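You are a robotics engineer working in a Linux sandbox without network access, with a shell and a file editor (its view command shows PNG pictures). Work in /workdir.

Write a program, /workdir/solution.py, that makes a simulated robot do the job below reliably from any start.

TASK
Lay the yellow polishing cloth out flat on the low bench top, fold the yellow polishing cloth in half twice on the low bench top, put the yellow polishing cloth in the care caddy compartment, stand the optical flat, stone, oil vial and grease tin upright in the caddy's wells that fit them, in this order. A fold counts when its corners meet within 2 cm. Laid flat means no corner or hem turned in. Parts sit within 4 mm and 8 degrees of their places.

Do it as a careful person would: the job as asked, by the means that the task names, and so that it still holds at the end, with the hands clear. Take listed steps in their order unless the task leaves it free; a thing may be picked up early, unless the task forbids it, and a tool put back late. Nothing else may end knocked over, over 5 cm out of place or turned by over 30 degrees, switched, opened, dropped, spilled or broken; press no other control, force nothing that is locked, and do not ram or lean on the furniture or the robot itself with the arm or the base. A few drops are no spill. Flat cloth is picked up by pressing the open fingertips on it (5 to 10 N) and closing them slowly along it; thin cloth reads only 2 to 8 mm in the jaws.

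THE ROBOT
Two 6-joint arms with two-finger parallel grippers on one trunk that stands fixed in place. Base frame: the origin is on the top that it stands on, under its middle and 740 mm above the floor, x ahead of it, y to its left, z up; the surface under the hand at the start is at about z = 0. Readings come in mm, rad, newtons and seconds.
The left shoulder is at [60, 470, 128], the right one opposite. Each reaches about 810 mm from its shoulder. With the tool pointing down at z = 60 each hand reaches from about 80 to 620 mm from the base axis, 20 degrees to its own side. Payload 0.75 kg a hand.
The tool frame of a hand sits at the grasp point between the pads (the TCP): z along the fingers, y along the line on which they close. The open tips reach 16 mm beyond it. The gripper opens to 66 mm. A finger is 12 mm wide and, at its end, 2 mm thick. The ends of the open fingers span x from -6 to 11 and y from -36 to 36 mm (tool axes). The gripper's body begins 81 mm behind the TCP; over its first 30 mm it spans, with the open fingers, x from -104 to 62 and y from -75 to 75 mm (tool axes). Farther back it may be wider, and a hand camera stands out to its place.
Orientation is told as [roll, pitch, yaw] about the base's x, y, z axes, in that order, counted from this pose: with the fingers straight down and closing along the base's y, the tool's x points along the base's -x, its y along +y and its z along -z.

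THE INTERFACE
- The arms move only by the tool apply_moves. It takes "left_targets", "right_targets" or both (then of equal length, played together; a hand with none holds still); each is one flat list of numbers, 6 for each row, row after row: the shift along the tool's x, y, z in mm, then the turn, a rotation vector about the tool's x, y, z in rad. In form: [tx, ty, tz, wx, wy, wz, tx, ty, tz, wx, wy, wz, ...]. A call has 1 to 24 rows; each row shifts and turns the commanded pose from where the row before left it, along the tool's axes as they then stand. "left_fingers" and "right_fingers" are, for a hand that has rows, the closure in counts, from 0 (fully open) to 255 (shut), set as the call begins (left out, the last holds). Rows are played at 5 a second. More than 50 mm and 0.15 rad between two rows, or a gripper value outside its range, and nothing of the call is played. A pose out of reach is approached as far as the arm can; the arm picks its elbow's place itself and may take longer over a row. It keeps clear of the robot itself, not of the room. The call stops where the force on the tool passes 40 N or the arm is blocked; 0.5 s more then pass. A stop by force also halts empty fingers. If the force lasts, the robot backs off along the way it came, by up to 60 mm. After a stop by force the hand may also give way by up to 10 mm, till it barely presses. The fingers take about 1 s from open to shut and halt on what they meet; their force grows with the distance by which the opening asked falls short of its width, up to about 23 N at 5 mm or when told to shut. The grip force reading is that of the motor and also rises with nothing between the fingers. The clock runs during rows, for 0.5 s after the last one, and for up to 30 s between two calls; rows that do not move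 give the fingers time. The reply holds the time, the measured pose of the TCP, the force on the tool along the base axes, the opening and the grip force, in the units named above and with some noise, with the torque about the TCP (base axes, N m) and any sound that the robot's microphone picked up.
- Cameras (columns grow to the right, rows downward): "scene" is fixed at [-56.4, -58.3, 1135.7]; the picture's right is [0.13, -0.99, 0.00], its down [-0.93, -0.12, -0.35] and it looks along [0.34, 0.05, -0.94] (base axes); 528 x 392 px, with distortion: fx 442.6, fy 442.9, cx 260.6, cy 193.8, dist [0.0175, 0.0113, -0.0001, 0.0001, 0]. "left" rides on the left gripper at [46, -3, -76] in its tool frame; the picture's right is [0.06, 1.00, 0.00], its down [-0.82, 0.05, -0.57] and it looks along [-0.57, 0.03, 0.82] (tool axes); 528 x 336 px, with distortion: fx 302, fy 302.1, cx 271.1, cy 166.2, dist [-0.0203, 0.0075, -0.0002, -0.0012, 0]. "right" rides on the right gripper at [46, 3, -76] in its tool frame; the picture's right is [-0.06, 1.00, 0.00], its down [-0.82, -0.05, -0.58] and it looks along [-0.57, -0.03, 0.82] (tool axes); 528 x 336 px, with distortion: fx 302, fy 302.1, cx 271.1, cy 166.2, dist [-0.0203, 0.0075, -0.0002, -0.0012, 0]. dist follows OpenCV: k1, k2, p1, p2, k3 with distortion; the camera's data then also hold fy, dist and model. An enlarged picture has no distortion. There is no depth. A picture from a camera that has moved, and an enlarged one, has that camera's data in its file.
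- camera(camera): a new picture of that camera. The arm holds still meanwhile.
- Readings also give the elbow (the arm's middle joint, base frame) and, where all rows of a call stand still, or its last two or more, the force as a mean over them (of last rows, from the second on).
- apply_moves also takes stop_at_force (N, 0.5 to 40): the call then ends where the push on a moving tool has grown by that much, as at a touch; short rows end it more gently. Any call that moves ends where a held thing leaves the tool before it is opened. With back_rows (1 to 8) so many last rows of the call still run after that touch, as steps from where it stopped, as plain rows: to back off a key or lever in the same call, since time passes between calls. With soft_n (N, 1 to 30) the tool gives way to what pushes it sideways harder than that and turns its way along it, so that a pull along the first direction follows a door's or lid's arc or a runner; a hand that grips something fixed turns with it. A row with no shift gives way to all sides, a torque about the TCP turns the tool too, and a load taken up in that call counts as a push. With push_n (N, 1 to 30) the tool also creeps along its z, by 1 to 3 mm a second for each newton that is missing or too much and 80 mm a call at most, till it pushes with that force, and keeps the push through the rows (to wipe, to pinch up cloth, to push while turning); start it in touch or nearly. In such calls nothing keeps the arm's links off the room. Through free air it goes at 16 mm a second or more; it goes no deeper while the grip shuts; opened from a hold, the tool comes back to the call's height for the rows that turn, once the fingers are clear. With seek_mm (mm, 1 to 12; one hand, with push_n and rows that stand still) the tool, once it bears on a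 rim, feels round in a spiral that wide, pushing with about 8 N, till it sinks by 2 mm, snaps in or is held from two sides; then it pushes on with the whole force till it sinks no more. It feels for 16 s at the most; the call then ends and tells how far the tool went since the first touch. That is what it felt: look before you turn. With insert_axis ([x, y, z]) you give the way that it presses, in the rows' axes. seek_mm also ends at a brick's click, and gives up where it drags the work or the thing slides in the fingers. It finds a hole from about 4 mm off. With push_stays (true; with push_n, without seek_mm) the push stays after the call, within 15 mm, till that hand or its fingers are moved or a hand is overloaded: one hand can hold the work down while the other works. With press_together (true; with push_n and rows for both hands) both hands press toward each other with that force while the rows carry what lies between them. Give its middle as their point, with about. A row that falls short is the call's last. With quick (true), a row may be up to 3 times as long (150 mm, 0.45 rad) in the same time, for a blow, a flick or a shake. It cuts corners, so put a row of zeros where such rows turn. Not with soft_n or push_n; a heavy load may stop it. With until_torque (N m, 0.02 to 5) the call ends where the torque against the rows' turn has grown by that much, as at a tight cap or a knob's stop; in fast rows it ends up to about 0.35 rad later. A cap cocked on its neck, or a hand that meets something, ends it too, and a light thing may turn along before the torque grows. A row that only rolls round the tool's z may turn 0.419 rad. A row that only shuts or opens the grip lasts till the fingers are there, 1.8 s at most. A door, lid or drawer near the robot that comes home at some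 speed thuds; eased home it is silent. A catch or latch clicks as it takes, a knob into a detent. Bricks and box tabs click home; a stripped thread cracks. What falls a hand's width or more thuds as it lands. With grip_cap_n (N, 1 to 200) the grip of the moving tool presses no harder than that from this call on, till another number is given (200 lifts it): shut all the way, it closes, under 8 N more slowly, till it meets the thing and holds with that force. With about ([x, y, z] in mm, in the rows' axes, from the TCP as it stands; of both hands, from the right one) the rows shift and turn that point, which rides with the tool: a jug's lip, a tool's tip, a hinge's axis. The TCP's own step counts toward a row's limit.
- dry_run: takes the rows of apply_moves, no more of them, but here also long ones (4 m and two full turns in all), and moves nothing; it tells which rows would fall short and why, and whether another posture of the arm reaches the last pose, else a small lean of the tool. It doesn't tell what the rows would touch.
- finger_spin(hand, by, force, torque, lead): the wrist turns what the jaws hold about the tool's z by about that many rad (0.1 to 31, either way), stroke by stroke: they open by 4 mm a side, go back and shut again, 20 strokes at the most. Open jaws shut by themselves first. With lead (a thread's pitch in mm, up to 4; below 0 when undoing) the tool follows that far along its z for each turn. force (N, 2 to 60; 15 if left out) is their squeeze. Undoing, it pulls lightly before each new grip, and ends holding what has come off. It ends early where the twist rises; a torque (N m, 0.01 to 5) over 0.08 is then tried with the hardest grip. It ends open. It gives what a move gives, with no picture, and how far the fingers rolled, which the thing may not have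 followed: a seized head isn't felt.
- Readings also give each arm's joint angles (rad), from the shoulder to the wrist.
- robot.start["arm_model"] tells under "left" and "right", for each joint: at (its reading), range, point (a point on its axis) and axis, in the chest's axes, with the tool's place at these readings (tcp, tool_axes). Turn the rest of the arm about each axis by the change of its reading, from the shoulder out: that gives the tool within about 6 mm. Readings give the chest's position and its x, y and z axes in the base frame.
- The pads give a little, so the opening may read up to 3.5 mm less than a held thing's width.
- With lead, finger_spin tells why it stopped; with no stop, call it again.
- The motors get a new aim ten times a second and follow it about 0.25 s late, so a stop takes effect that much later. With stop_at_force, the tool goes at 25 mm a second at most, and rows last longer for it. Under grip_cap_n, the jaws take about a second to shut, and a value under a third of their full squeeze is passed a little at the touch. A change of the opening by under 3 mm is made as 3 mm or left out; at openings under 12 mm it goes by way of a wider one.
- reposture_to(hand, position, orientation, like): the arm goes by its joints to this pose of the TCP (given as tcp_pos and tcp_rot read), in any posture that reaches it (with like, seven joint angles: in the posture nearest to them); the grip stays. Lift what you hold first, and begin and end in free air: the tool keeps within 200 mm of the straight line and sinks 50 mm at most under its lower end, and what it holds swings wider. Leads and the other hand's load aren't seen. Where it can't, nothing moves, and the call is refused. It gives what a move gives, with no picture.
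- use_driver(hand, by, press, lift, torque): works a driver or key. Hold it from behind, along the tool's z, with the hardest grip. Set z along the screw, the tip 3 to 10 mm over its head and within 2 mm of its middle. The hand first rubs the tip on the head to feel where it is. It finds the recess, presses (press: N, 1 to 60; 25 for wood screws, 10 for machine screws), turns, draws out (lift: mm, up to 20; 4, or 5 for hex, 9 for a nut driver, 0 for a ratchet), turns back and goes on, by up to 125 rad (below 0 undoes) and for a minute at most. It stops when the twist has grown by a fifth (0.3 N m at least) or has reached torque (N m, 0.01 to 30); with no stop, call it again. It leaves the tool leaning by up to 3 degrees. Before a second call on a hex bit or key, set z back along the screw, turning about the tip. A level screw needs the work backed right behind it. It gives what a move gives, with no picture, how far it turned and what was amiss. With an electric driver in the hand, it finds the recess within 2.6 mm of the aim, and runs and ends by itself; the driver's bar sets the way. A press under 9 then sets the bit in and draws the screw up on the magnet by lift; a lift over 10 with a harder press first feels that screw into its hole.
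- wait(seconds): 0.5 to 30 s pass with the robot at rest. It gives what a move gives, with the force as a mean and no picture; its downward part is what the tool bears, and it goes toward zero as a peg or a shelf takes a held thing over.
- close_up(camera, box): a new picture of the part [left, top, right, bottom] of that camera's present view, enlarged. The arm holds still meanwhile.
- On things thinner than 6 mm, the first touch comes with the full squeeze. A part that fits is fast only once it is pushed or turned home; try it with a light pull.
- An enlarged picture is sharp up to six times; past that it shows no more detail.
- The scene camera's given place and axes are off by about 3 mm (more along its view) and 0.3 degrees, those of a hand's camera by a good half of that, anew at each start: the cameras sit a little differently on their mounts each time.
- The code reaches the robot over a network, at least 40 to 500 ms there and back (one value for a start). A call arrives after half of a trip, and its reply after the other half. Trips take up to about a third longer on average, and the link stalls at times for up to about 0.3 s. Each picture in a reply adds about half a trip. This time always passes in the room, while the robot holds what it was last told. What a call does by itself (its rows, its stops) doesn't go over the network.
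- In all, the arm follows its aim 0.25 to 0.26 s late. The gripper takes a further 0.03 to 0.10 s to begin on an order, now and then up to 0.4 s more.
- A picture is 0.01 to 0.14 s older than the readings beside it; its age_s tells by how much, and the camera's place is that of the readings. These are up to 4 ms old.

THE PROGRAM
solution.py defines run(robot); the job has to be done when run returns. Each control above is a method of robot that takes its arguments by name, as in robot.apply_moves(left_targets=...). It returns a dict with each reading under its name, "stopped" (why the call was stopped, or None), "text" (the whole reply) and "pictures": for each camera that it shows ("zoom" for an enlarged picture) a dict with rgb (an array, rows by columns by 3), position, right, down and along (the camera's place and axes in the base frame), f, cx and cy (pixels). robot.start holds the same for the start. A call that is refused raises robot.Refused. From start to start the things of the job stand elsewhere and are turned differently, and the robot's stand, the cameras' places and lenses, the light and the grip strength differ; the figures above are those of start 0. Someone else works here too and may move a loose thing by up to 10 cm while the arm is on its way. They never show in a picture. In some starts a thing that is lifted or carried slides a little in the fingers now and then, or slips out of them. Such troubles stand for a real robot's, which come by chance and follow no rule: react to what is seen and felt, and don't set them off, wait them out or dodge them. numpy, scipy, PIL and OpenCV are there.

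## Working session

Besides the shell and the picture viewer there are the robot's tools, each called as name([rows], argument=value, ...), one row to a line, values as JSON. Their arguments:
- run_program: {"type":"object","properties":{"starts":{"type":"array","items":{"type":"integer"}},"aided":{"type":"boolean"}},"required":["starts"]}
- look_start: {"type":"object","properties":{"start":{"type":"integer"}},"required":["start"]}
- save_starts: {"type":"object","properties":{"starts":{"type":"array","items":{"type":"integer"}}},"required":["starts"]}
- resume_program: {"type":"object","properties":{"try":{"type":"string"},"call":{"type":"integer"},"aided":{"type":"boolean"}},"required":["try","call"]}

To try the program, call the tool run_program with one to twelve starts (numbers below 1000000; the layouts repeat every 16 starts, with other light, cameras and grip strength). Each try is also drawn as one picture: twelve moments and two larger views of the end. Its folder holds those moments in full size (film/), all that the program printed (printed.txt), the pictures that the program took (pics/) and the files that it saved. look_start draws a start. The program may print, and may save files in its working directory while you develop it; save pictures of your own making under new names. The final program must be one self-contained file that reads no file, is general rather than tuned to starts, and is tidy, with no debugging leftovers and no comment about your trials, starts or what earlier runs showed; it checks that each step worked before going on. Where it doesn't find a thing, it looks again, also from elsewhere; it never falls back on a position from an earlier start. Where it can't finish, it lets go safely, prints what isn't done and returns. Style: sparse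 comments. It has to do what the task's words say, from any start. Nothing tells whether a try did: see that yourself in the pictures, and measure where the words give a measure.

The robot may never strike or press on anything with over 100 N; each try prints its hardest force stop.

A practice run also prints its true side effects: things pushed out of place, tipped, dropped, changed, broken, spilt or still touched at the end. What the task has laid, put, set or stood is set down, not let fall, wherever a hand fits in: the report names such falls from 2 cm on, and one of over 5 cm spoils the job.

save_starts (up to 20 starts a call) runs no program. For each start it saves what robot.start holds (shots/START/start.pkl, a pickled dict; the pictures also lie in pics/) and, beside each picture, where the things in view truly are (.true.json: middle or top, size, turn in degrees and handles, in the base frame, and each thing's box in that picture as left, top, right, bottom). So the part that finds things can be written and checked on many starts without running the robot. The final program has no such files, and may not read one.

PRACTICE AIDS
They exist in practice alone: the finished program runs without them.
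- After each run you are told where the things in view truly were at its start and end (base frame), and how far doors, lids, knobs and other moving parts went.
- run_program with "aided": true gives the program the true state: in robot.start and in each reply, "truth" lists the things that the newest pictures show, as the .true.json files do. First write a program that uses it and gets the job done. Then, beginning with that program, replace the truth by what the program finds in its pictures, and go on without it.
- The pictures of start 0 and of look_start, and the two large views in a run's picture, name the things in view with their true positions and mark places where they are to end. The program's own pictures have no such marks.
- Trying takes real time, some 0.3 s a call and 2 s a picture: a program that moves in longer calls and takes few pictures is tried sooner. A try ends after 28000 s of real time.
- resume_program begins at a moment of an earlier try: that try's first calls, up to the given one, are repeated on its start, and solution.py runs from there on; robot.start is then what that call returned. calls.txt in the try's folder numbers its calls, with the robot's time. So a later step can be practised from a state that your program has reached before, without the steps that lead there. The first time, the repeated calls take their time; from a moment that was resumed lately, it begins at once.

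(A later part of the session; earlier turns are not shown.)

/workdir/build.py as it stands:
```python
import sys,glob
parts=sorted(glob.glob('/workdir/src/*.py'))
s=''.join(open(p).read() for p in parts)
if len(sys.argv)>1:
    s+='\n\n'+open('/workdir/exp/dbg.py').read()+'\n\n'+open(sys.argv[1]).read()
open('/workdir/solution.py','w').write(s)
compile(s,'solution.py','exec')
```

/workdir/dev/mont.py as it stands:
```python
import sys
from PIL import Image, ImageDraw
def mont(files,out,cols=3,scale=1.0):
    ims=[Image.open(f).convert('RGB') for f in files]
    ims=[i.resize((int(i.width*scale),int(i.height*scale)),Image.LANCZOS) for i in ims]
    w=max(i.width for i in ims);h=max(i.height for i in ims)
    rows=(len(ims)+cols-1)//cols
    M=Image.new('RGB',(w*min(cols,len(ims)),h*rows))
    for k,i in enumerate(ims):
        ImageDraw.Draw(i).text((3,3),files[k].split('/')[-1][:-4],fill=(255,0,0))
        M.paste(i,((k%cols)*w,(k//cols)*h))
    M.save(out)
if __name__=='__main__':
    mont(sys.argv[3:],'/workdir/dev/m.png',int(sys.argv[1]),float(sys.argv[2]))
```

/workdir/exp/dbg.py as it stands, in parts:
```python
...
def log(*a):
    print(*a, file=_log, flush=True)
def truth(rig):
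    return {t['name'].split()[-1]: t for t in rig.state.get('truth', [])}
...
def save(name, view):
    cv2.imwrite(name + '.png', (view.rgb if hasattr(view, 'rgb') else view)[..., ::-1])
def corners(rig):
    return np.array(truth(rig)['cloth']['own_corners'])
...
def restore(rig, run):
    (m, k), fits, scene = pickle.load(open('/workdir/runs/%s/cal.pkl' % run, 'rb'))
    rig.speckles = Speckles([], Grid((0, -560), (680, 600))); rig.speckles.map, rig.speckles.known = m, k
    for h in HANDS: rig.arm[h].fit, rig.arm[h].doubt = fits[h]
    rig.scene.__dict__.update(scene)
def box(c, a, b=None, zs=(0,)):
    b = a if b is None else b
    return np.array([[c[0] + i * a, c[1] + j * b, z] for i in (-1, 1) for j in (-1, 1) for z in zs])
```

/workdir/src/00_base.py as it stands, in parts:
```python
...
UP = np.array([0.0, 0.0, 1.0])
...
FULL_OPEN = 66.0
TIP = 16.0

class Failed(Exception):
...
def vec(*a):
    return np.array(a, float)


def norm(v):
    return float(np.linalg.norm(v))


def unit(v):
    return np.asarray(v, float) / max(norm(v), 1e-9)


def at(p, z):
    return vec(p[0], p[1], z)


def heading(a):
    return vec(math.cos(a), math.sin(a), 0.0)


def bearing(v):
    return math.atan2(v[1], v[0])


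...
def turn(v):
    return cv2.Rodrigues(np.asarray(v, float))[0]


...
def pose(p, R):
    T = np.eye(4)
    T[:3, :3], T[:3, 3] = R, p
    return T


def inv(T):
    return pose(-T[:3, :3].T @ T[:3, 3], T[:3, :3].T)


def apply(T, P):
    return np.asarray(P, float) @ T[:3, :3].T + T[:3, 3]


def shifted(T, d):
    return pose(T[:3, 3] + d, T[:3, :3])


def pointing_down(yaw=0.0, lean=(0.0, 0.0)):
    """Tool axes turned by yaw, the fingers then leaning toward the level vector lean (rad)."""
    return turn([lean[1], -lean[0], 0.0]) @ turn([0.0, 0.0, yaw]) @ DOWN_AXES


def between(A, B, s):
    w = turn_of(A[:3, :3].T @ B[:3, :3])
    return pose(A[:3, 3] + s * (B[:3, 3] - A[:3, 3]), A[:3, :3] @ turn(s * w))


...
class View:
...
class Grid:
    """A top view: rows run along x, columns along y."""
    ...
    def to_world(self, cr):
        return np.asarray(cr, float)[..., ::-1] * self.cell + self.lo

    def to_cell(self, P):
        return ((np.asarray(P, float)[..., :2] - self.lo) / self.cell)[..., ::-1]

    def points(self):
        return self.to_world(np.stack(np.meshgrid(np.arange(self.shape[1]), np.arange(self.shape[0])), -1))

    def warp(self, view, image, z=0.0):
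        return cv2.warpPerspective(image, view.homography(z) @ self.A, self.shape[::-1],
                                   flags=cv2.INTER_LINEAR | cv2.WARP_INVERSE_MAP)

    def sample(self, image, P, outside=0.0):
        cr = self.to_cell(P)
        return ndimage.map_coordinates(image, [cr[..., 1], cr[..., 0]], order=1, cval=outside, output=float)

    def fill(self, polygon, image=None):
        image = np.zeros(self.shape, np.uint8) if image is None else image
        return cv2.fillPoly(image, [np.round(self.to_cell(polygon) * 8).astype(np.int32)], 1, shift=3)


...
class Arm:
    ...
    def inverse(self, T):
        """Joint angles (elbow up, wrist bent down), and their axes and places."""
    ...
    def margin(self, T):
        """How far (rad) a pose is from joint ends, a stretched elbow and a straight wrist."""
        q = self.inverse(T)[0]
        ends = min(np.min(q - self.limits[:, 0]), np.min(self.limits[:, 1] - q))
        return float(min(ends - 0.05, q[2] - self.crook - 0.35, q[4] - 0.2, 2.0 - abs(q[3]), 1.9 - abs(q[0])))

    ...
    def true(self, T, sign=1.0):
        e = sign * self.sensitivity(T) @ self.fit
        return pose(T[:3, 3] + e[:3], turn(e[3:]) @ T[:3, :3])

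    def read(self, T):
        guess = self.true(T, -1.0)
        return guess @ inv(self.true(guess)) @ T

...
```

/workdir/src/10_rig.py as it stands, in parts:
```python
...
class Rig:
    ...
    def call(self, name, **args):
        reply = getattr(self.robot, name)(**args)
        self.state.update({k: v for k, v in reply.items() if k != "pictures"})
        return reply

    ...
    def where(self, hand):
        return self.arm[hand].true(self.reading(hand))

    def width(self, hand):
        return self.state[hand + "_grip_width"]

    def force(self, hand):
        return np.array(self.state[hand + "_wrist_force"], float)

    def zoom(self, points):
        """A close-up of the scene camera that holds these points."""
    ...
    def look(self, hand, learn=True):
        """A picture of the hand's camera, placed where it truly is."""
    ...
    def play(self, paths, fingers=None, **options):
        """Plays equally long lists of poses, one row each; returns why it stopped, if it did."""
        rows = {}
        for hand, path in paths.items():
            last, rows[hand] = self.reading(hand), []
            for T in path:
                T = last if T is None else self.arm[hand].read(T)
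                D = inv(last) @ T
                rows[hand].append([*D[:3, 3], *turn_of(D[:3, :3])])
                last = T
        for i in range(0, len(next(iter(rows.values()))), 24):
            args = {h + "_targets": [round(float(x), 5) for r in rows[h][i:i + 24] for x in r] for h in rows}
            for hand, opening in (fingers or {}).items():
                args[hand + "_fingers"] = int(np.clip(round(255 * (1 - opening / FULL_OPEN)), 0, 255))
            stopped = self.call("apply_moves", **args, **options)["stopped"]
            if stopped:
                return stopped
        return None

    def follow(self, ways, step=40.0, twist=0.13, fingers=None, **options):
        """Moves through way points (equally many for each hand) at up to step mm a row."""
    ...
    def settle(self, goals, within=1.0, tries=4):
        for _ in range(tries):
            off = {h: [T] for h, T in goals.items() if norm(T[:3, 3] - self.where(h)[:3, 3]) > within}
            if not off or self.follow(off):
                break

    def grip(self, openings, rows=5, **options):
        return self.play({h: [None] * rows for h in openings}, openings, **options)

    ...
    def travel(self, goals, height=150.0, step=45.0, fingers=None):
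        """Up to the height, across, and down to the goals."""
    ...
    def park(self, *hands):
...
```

```bash
cd /workdir; cat >> src/10_rig.py <<'E'


def tip_pose(tip, R):
    return pose(tip - R @ FINGER_END, R)


def tip_of(T):
    return apply(T, FINGER_END)


def leaning(yaw, lean):
    """Tool axes whose closing line stays level while the fingers lean toward the yaw."""
    return pointing_down(yaw, heading(yaw)[:2] * lean)


def stretch_to(arm, tip, R, most=575.0):
    """The pose with its fingertips at tip, leaning away from the shoulder as far as reach demands."""
    out = unit(at(tip - arm.shoulder, 0))
    for extra in np.arange(0, 1.6, 0.02):
        T = tip_pose(tip, turn(np.cross(out, UP) * extra) @ R)
        if norm(T[:3, 3] - arm.hand * T[:3, 2] - arm.shoulder) <= most:
            break
    return T
E
sed -i 's/^TIP = 16.0/FINGER_END = np.array([2.5, 0.0, 16.0])/' src/00_base.py
python3 - <<'E'
s=open('/workdir/src/10_rig.py').read()
s=s.replace('''                T = last if T is None else self.arm[hand].read(T)
''','''                if T is not None and self.arm[hand].margin(T) < -0.15:
                    raise Failed("the %s hand cannot reach %s" % (hand, T[:3, 3].round()))
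                T = last if T is None else self.arm[hand].read(T)
''')
open('/workdir/src/10_rig.py','w').write(s)
E
cat >> exp/dbg.py <<'E'
def pinch_pose(rig,h,p,across,tol=0.0,lean0=0.0):
    arm=rig.arm[h]; best=None
    for dy in np.arange(-tol,tol+1e-6,.15):
      for yaw in (across+dy+math.pi/2,across+dy-math.pi/2):
        for lean in np.arange(-.7,.71,.1):
            T=tip_pose(at(p,0),leaning(yaw,lean))
            m=min(arm.margin(T),arm.margin(shifted(T,UP*60)))
            s=min(m,.25)*4-abs(lean-lean0)*.5-abs(dy)*.5-abs(arm.inverse(T)[0][5])*.1
            if best is None or s>best[0]: best=(s,T)
    return best[1]
def pinch(rig,goals,opening=30,name=None,depth=None):
    rig.travel({h:shifted(T,UP*45) for h,T in goals.items()},fingers={h:opening for h in goals},height=120)
    near={h:shifted(T,UP*8) for h,T in goals.items()}
    rig.follow({h:[T] for h,T in near.items()},step=15); rig.settle(near,1.5,2)
    if depth is None:
        rig.play({h:[None]*5 for h in goals},push_n=6)
        rig.grip({h:0 for h in goals},rows=5,push_n=6)
    else:
        rig.follow({h:[shifted(T,-UP*depth)] for h,T in goals.items()},step=5)
        for h in goals: log(' down',h,tip_of(rig.where(h))-tip_of(goals[h]),rig.force(h))
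        rig.grip({h:0 for h in goals},rows=4)
    for h in goals:
        log(' pinched',h,tip_of(rig.where(h))-tip_of(goals[h]),rig.force(h),rig.width(h))
        if name: save(name+h[0],rig.look(h,False))
def carry(rig,ways,step=25,R=None):
    """ways: hand -> [tip]"""
    out={}
    for h,tips in ways.items():
        T=rig.where(h); Rs=R[h] if R else [T[:3,:3]]*len(tips)
        last=tip_pose(tip_of(T),T[:3,:3]); out[h]=[]
        for t,r in zip(tips,Rs):
            nxt=tip_pose(np.array(t,float),r)
            for s in (.25,.5,.75,1):
                M=between(last,nxt,s); out[h].append(stretch_to(rig.arm[h],tip_of(M),M[:3,:3]))
            last=nxt
    r=rig.follow(out,step=step)
    if r: log('STOPPED',r)
def letgo(rig,hands,opening=30,away=None):
    rig.grip({h:opening for h in hands},rows=3)
    carry(rig,{h:[tip_of(rig.where(h))+UP*80+(0 if away is None else away)] for h in hands},step=20); rig.park()
def report(rig,name,c=(400,200),a=230,b=300):
    save(name,rig.zoom(box(c,a,b))); C=corners(rig)
    log(name,C.tolist(),'sides',np.linalg.norm(C-np.roll(C,-1,0),axis=1),truth(rig)['cloth']['lies_open'],'top',truth(rig)['cloth']['top_z'],'t',rig.state['time_s'])
    return C
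E
cat > exp/e5.py <<'E'
def run(robot):
    rig=Rig(robot); restore(rig,'005_start0')
    h='left'
    C=corners(rig); mid=np.array(truth(rig)['cloth']['centre'])
    c=C[3]; d=unit(at(mid-c,0)); p=c+d*22
    T=pinch_pose(rig,h,p,bearing(d)+math.pi/2,.6)
    pinch(rig,{h:T},name='a0')
    R=pointing_down(-.5)
    carry(rig,{h:[at(p,100),(480,180,430)]},R={h:[R,R]})
    save('a1',rig.zoom(box((480,180),120,zs=(0,450)))); log(corners(rig),tip_of(rig.where(h)))
    carry(rig,{h:[(480,90,390),(480,420,50),(480,490,15)]},R={h:[R,R,R]})
    letgo(rig,[h])
    C=report(rig,'a2')
    c=C[1]; d=unit(at(C[3]-c,0)); p=c+d*22
    T=pinch_pose(rig,h,p,bearing(d)+math.pi/2,.6)
    pinch(rig,{h:T},name='a3',depth=4)
    carry(rig,{h:[at(p,100),(480,180,430)]},R={h:[R,R]})
    save('a4',rig.zoom(box((480,180),120,zs=(0,450)))); log(corners(rig),tip_of(rig.where(h)))
    carry(rig,{h:[(480,90,390),(480,420,50),(480,490,15)]},R={h:[R,R,R]})
    letgo(rig,[h])
    C=report(rig,'a5')
E
python3 build.py exp/e5.py
```

```text
(no output)
```

resume_program(try="006_start0", call=57, aided=true)

```text
start 0: the program ran to its end; ended at 177 s after 30 calls; force stops 0; side effects: none; picture: runs/007_start0/film.png
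truly, at the start (base frame, mm): yellow polishing cloth middle [420.0, 336.0, 20.0], its own corners [[476.0, 338.0, 1.0], [420.0, 444.0, 16.0], [404.0, 343.0, 84.0], [357.0, 239.0, 1.0]], 24% lying open; low bench top top [230.0, -200.0, 0.0], turned 90.0 degrees; care caddy compartment top [417.0, -125.0, 5.0], turned 161.0 degrees; wooden care caddy middle [405.0, -158.0, 11.0], turned 161.0 degrees; round optical flat middle [302.0, 496.0, 34.0], turned -50.0 degrees; red deburring stone middle [232.0, 338.0, 35.0], turned 44.0 degrees; small oil vial middle [245.0, 252.0, 54.0], turned 174.0 degrees; small grease tin middle [267.0, 402.0, 36.0], turned 88.0 degrees; grey care kit board middle [266.0, 375.0, 9.0], turned 88.0 degrees
truly, at the end (base frame, mm): yellow polishing cloth middle [440.0, 314.0, 10.0], its own corners [[482.0, 376.0, 1.0], [376.0, 185.0, 1.0], [528.0, 303.0, 1.0], [511.0, 498.0, 2.0]], 45% lying open; low bench top top [230.0, -200.0, 0.0], turned 90.0 degrees; care caddy compartment top [417.0, -125.0, 5.0], turned 161.0 degrees; wooden care caddy middle [405.0, -158.0, 11.0], turned 161.0 degrees; round optical flat middle [302.0, 496.0, 34.0], turned -50.0 degrees; red deburring stone middle [232.0, 338.0, 35.0], turned 44.0 degrees; small oil vial middle [245.0, 252.0, 54.0], turned 174.0 degrees; small grease tin middle [267.0, 402.0, 36.0], turned 88.0 degrees; grey care kit board middle [266.0, 375.0, 9.0], turned 88.0 degrees
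```

```bash
cd /workdir/runs; cd $(ls -dt */ | head -1); pwd; cat log.txt; python3 /workdir/dev/mont.py 3 1 a[0-9]*.png
```

```text
/workdir/runs/007_start0
 pinched left [ 1.5 -8.5  0.3] [-0.7 -1.   7.7] 1.8
[[524. 275. 163.]
 [436. 128.   8.]
 [456. 255. 129.]
 [506. 187. 429.]] [489.3 180.4 409.3]
a2 [[482.0, 381.0, 1.0], [388.0, 180.0, 1.0], [520.0, 316.0, 1.0], [512.0, 506.0, 4.0]] sides [221.9 189.5 190.2 128.6] 0.45 top 40.0 t 141.3
 down left [ 2.6 -0.7  1.5] [-0.1 -0.5  8.9]
 pinched left [ 3.1 -0.5  1.2] [-1.6  0.9 10.7] 2.2
STOPPED stopped in row 6 (left hand): the held thing left the tool; the commanded pose is now the measured one
[[482. 376.   1.]
 [376. 185.   1.]
 [528. 303.   1.]
 [511. 498.   2.]] [390.1 205.1  22.7]
a5 [[482.0, 376.0, 1.0], [376.0, 185.0, 1.0], [528.0, 303.0, 1.0], [511.0, 498.0, 2.0]] sides [218.4 192.4 195.7 125.4] 0.45 top 39.0 t 176.9
```

View /workdir/dev/m.png

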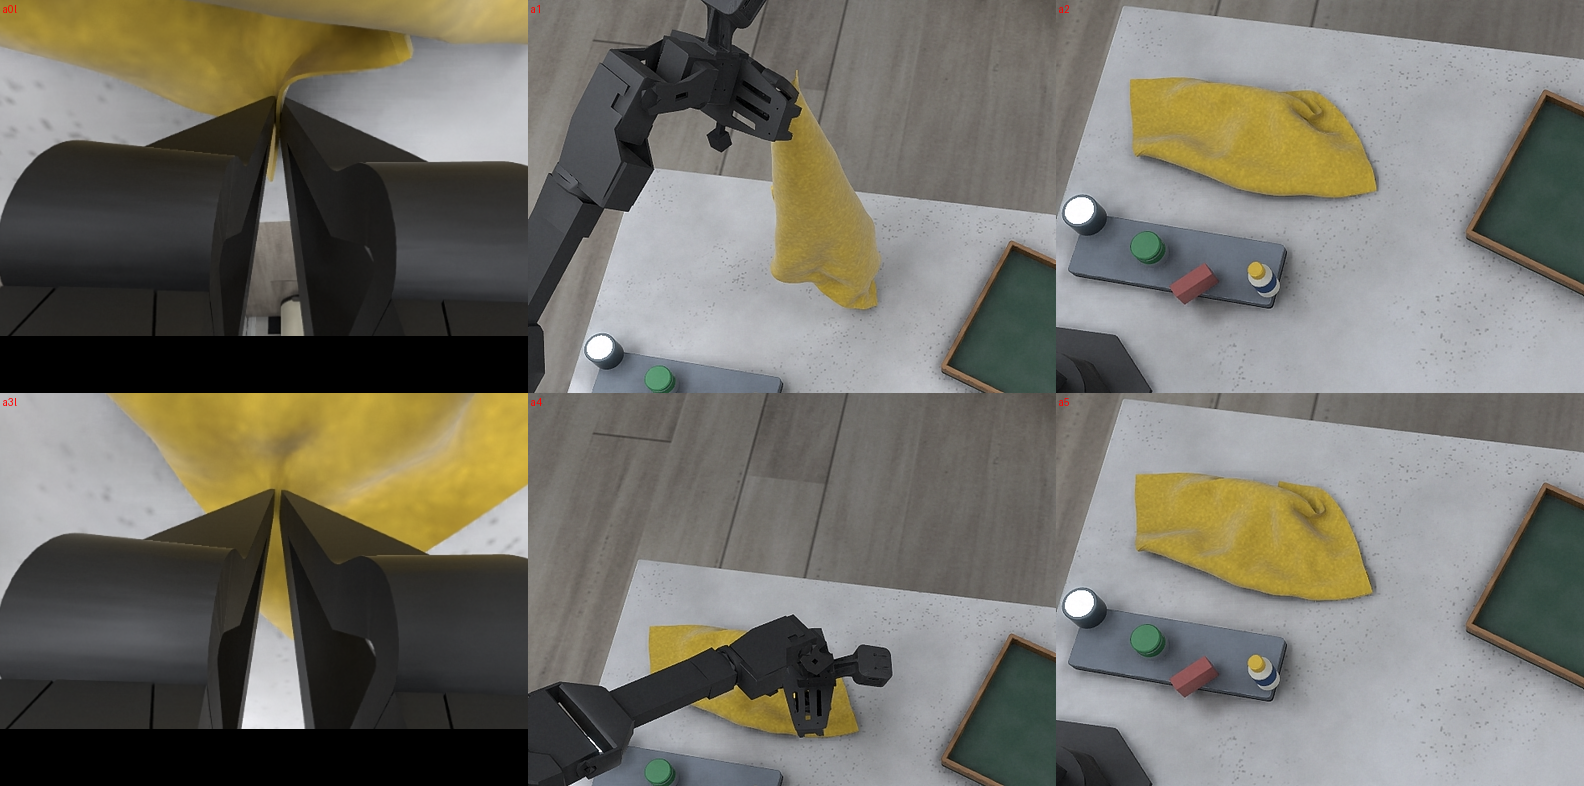

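```bash
cd /workdir; grep -n close_up runs/007_start0/calls.txt | tail -3; cat > exp/e6.py <<'E'
def run(robot):
    rig=Rig(robot); restore(rig,'005_start0')
    h='left'
    for k,(opening,inset,push,cap,rot) in enumerate([(66,42,7,None,90),(45,32,7,None,90),(45,32,7,6,90),(30,25,7,6,90),(45,15,7,None,0),(45,35,7,None,0)]):
        rig.call('camera',camera='scene')
        C=corners(rig); c=C[1]
        if k==0: d=unit(unit(at(C[2]-c,0))+vec(0,1,0))
        p=c+d*inset
        T=pinch_pose(rig,h,p,bearing(d)+math.radians(rot))
        rig.travel({h:shifted(T,UP*10)},height=50,fingers={h:opening}); rig.settle({h:shifted(T,UP*8)},1.5,2)
        rig.play({h:[None]*5},push_n=push); a=tip_of(rig.where(h))-at(p,0); f=rig.force(h)
        t=rig.state['time_s']
        rig.grip({h:0},rows=8,push_n=push,grip_cap_n=cap or 200)
        w=rig.width(h); b=tip_of(rig.where(h))-at(p,0)
        save('a%d0'%k,rig.look(h,False))
        s=rig.follow({h:[shifted(T,UP*60-d*15)]},step=12,grip_cap_n=200)
        save('a%d1'%k,rig.look(h,False))
        log(k,opening,inset,push,cap,rot,a,f,b,w,rig.width(h),s,corners(rig)[1]-c)
        rig.follow({h:[shifted(T,UP*5-d*8)]},step=15); rig.grip({h:opening},rows=3); rig.follow({h:[shifted(T,UP*60)]},step=20)
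E
python3 build.py exp/e6.py
```

```text
73:73 141.5 s close_up
81:81 159.9 s close_up
87:87 177.1 s close_up
```

resume_program(try="007_start0", call=73, aided=true)

```text
start 0: the program ran to its end; ended at 259 s after 70 calls; force stops 0; side effects: none; picture: runs/008_start0/film.png
truly, at the start (base frame, mm): yellow polishing cloth middle [420.0, 336.0, 20.0], its own corners [[476.0, 338.0, 1.0], [420.0, 444.0, 16.0], [404.0, 343.0, 84.0], [357.0, 239.0, 1.0]], 24% lying open; low bench top top [230.0, -200.0, 0.0], turned 90.0 degrees; care caddy compartment top [417.0, -125.0, 5.0], turned 161.0 degrees; wooden care caddy middle [405.0, -158.0, 11.0], turned 161.0 degrees; round optical flat middle [302.0, 496.0, 34.0], turned -50.0 degrees; red deburring stone middle [232.0, 338.0, 35.0], turned 44.0 degrees; small oil vial middle [245.0, 252.0, 54.0], turned 174.0 degrees; small grease tin middle [267.0, 402.0, 36.0], turned 88.0 degrees; grey care kit board middle [266.0, 375.0, 9.0], turned 88.0 degrees
truly, at the end (base frame, mm): yellow polishing cloth middle [374.0, 237.0, 11.0], its own corners [[421.0, 305.0, 1.0], [273.0, 139.0, 1.0], [483.0, 202.0, 1.0], [452.0, 411.0, 2.0]], 45% lying open; low bench top top [230.0, -200.0, 0.0], turned 90.0 degrees; care caddy compartment top [417.0, -125.0, 5.0], turned 161.0 degrees; wooden care caddy middle [405.0, -158.0, 11.0], turned 161.0 degrees; round optical flat middle [302.0, 496.0, 34.0], turned -50.0 degrees; red deburring stone middle [232.0, 338.0, 35.0], turned 44.0 degrees; small oil vial middle [245.0, 252.0, 54.0], turned 174.0 degrees; small grease tin middle [267.0, 402.0, 36.0], turned 88.0 degrees; grey care kit board middle [266.0, 375.0, 9.0], turned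 88.0 degrees
```

```bash
cd /workdir/runs; cd $(ls -dt */ | head -1); pwd; cat log.txt; python3 /workdir/dev/mont.py 4 .7 a[0-9]*.png
```

```text
/workdir/runs/008_start0
0 66 42 7 None 90 [ 1.3 -0.8 -0.1] [ 0.1  0.4 12.6] [1.1 0.1 0.1] 4.8 4.8 None [-19.  18.  31.]
1 45 32 7 None 90 [ 2.1 -3.   0.6] [-0.7  0.4 11. ] [ 2.7 -2.8  1. ] 7.4 3.4 None [-17.   0.   0.]
2 45 32 7 6 90 [ 0.5 -2.5  1. ] [-0.8  1.2 11.8] [ 0.9 -2.6  1.2] 4.2 3.4 None [-18.   4.   0.]
3 30 25 7 6 90 [ 1.  -1.9  1.8] [ 0.1 -0.6 10.9] [ 2.2 -1.2  1.9] 0.0 0.0 None [-13.   4.   0.]
4 45 15 7 None 0 [ 2.3 -2.7  0.4] [ 0.9  1.1 16.8] [ 3.1 -0.7  0.6] 2.8 2.2 None [-20.  -5.   0.]
5 45 35 7 None 0 [ 0.7 -2.9  0.8] [-0.8  1.7 14.2] [ 1.2 -0.9  1.1] 2.0 2.0 None [-31.  -3.   0.]
```

View /workdir/dev/m.png

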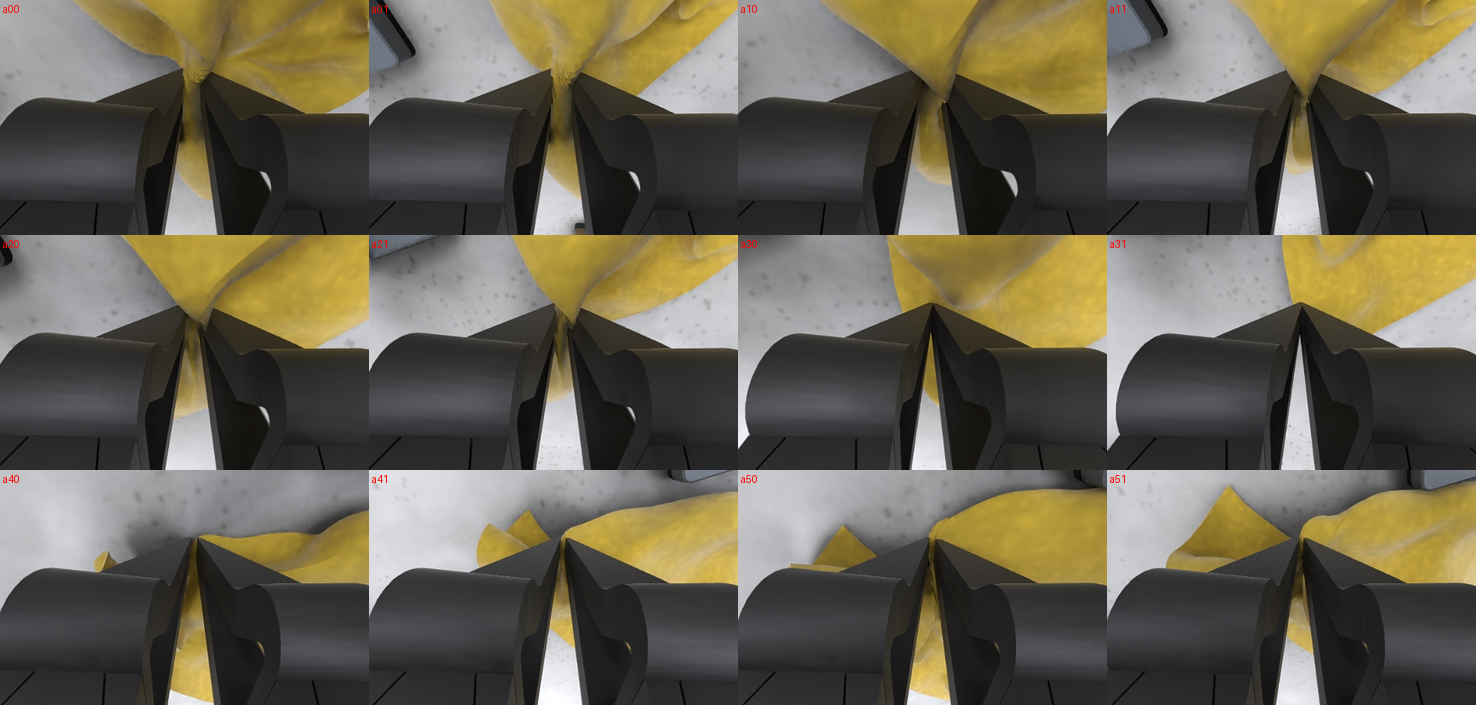

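```bash
cd /workdir
cat > dev/t_free.py <<'E'
import json
exec(open('/workdir/src/00_base.py').read())
g=Grid((-160,-700),(700,620),4)
def rect(c,s,yaw):
    R=turn([0,0,math.radians(yaw)])[:2,:2]
    return np.array([[i*s[0]/2,j*s[1]/2] for i,j in((-1,-1),(1,-1),(1,1),(-1,1))])@R.T+np.array(c[:2])
ims=[]
for s in range(16):
    T={}
    for c in ['left','right','scene']:
        for t in json.load(open(f'/workdir/shots/{s}/pics/000_{c}.true.json'))['things']: T[t['name'].split()[-1]]=t
    occ=1-g.fill(rect(T['top']['top'],T['top']['size'],90))
    for n in('caddy','board'): g.fill(rect(T[n]['centre'],T[n]['size'],T[n]['yaw']),occ)
    P=g.points()
    for c,r in [((0,0),60),((60,470),115),((60,-470),115)]+[(T[n]['centre'][:2],38 if n=='vial' and T[n]['tilt'] else 28) for n in('flat','stone','vial','tin')]: occ[np.linalg.norm(P-c,axis=2)<r]=1
    D=ndimage.distance_transform_edt(1-occ)*4-ndimage.distance_transform_edt(occ)*4
    best=[]
    u=np.linspace(-150,150,11); sq=np.array([[a,b] for a in u for b in u])
    C=np.array([[x,y] for x in range(120,500,8) for y in range(-300,400,8)],float)
    for yaw in range(0,90,5):
        Q=sq@turn([0,0,math.radians(yaw)])[:2,:2].T
        cl=g.sample(D,C[:,None]+Q,-50).min(1); i=cl.argmax(); best.append((cl[i],yaw,C[i]))
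    b=max(best,key=lambda b:b[0]); print(s,b, 'yaw0',best[0][0].round(),best[0][2])
    im=np.dstack([255-occ*150]*3).astype(np.uint8)
    cv2.polylines(im,[g.to_cell(rect(b[2],(300,300),b[1])).astype(np.int32)],True,(0,0,255))
    for y in (470,-470):
        cv2.circle(im,tuple(g.to_cell((60,y)).astype(int).tolist()),590//4,(255,0,0))
    ims.append(im[::-1,::-1])
cv2.imwrite('/workdir/dev/m.png',np.vstack([np.hstack(ims[i*4:i*4+4]) for i in range(4)]))
E
python3 dev/t_free.py
```

```text
0 (np.float64(10.0), 0, array([464., 180.])) yaw0 10.0 [464. 180.]
1 (np.float64(-1.4468790434203616), 10, array([ 136., -188.])) yaw0 -6.0 [ 120. -204.]
2 (np.float64(6.028558481241466), 75, array([232.,  44.])) yaw0 0.0 [208.  28.]
3 (np.float64(7.907173038192468), 80, array([488., 124.])) yaw0 0.0 [496. 132.]
4 (np.float64(18.0), 0, array([408., 132.])) yaw0 18.0 [408. 132.]
5 (np.float64(26.0), 0, array([448., 100.])) yaw0 26.0 [448. 100.]
6 (np.float64(13.497433874089438), 5, array([448.,  -4.])) yaw0 10.0 [456.  -4.]
7 (np.float64(32.528030335057), 20, array([232.,  68.])) yaw0 23.0 [232. 108.]
8 (np.float64(21.8309518948453), 0, array([448., 132.])) yaw0 22.0 [448. 132.]
9 (np.float64(22.891502171362266), 0, array([440.,  92.])) yaw0 23.0 [440.  92.]
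10 (np.float64(0.0), 0, array([472., 228.])) yaw0 0.0 [472. 228.]
11 (np.float64(21.825214791316395), 15, array([368.,  68.])) yaw0 18.0 [456.  92.]
12 (np.float64(45.173833588128275), 10, array([264.,  12.])) yaw0 39.0 [248.  28.]
13 (np.float64(-10.12899020449196), 0, array([464., 148.])) yaw0 -10.0 [464. 148.]
14 (np.float64(6.228793516696101), 65, array([416., 140.])) yaw0 6.0 [464. 164.]
15 (np.float64(-8.364464062273623), 10, array([440., 268.])) yaw0 -10.0 [448. 276.]
```

View /workdir/dev/m.png

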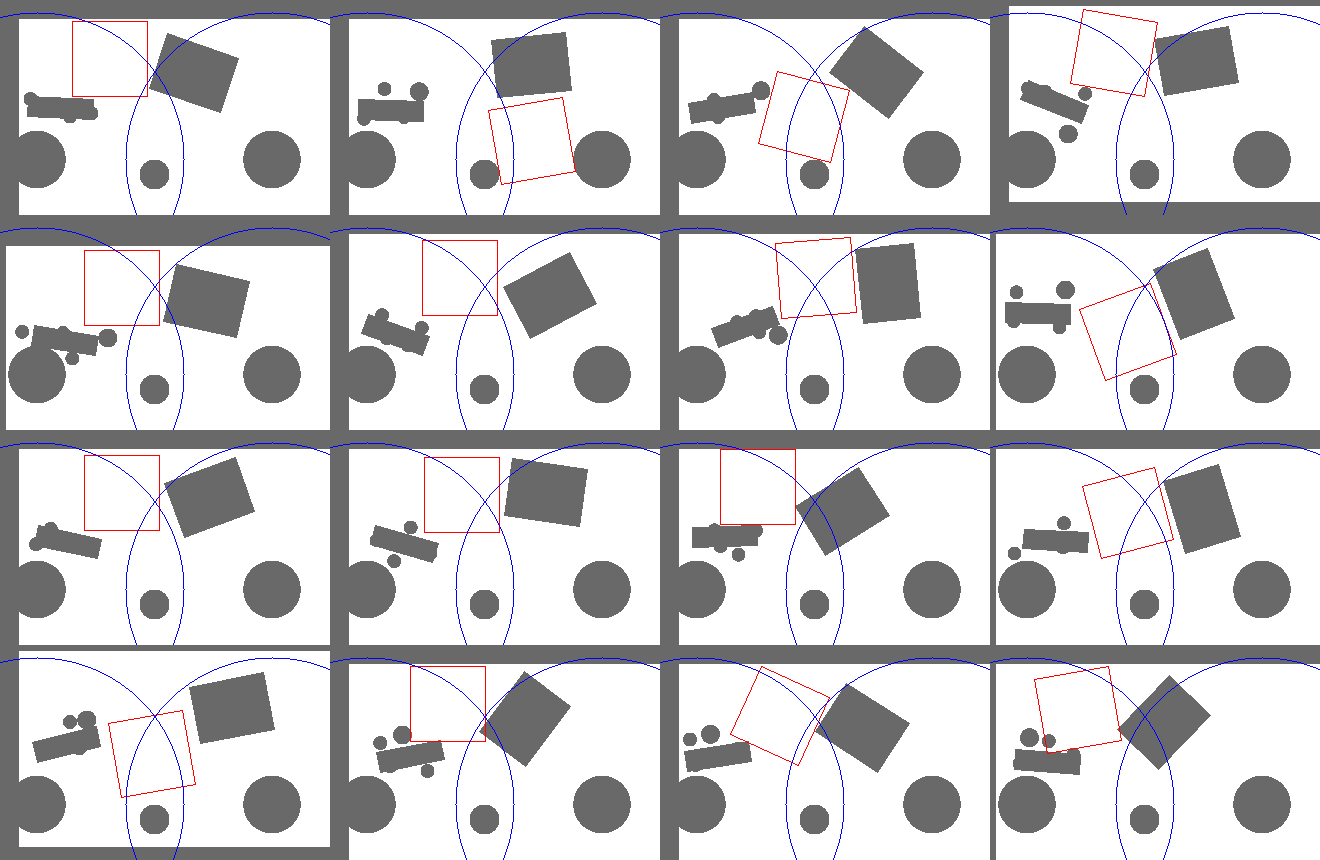

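```bash
cd /workdir
cat > dev/t_cad.py <<'E'
import pickle,sys,time
exec(open('/workdir/src/00_base.py').read())
d=pickle.load(open('runs/004_start0/cal.pkl','rb'))
t=[t for t in d['truth'] if t['name']=='wooden care caddy'][0]
C=pose(at(t['centre'],0),turn([0,0,math.radians(t['yaw'])]))
g=Grid((-130,-165),(130,165),.25)
M=np.zeros(g.shape+(3,),np.uint8)
for p in d['tiles']:
    v=View(p); v.T=inv(C)@v.T
    im=g.warp(v,v.rgb,22); m=cv2.erode(g.warp(v,np.full((v.h,v.w),255,np.uint8),22),np.ones((9,9)))>250
    M[m]=im[m]
hsv=cv2.cvtColor(M,cv2.COLOR_RGB2HSV).astype(float)
wood=(hsv[...,0]<20)&(hsv[...,1]>70)&(hsv[...,2]>95)
n,lab,st,ce=cv2.connectedComponentsWithStats((~wood).astype(np.uint8))
for i in range(1,n):
    if st[i,4]>3000 and st[i,0]>0:
        P=g.to_world(np.argwhere(lab==i)[:,::-1]); print(cv2.minAreaRect(P.astype(np.float32)), 2*np.sqrt(st[i,4]/16/np.pi))
P=g.to_world(np.argwhere(wood)[:,::-1]); print(cv2.minAreaRect(P.astype(np.float32)))
cv2.imwrite('dev/m.png',M[...,::-1])
E
python3 dev/t_cad.py; ls runs/004_start4/film
```

```text
((-0.3592681884765625, -30.433380126953125), (217.87814331054688, 217.03001403808594), 89.40006256103516) 244.45886085784912
((-83.19853973388672, 117.16911315917969), (48.44834899902344, 47.247859954833984), 59.036251068115234) 47.916272904345156
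((-20.39605712890625, 116.72589111328125), (54.75691223144531, 22.670324325561523), 89.46949768066406) 38.56969345327943
((32.18000030517578, 116.2400131225586), (31.400001525878906, 31.400001525878906), 53.13010025024414) 31.53284806303763
((90.31250762939453, 115.56250762939453), (39.42120361328125, 39.24441909790039), 45.0) 39.486217848760255
((2.1172409057617188, 4.41876220703125), (299.8566589355469, 234.3463592529297), 89.40525817871094)
00_0s.png
01_7s.png
02_18s.png
03_32s.png
04_46s.png
05_59s.png
06_82s.png
07_97s.png
08_110s.png
09_127s.png
10_144s.png
11_160s.png
```

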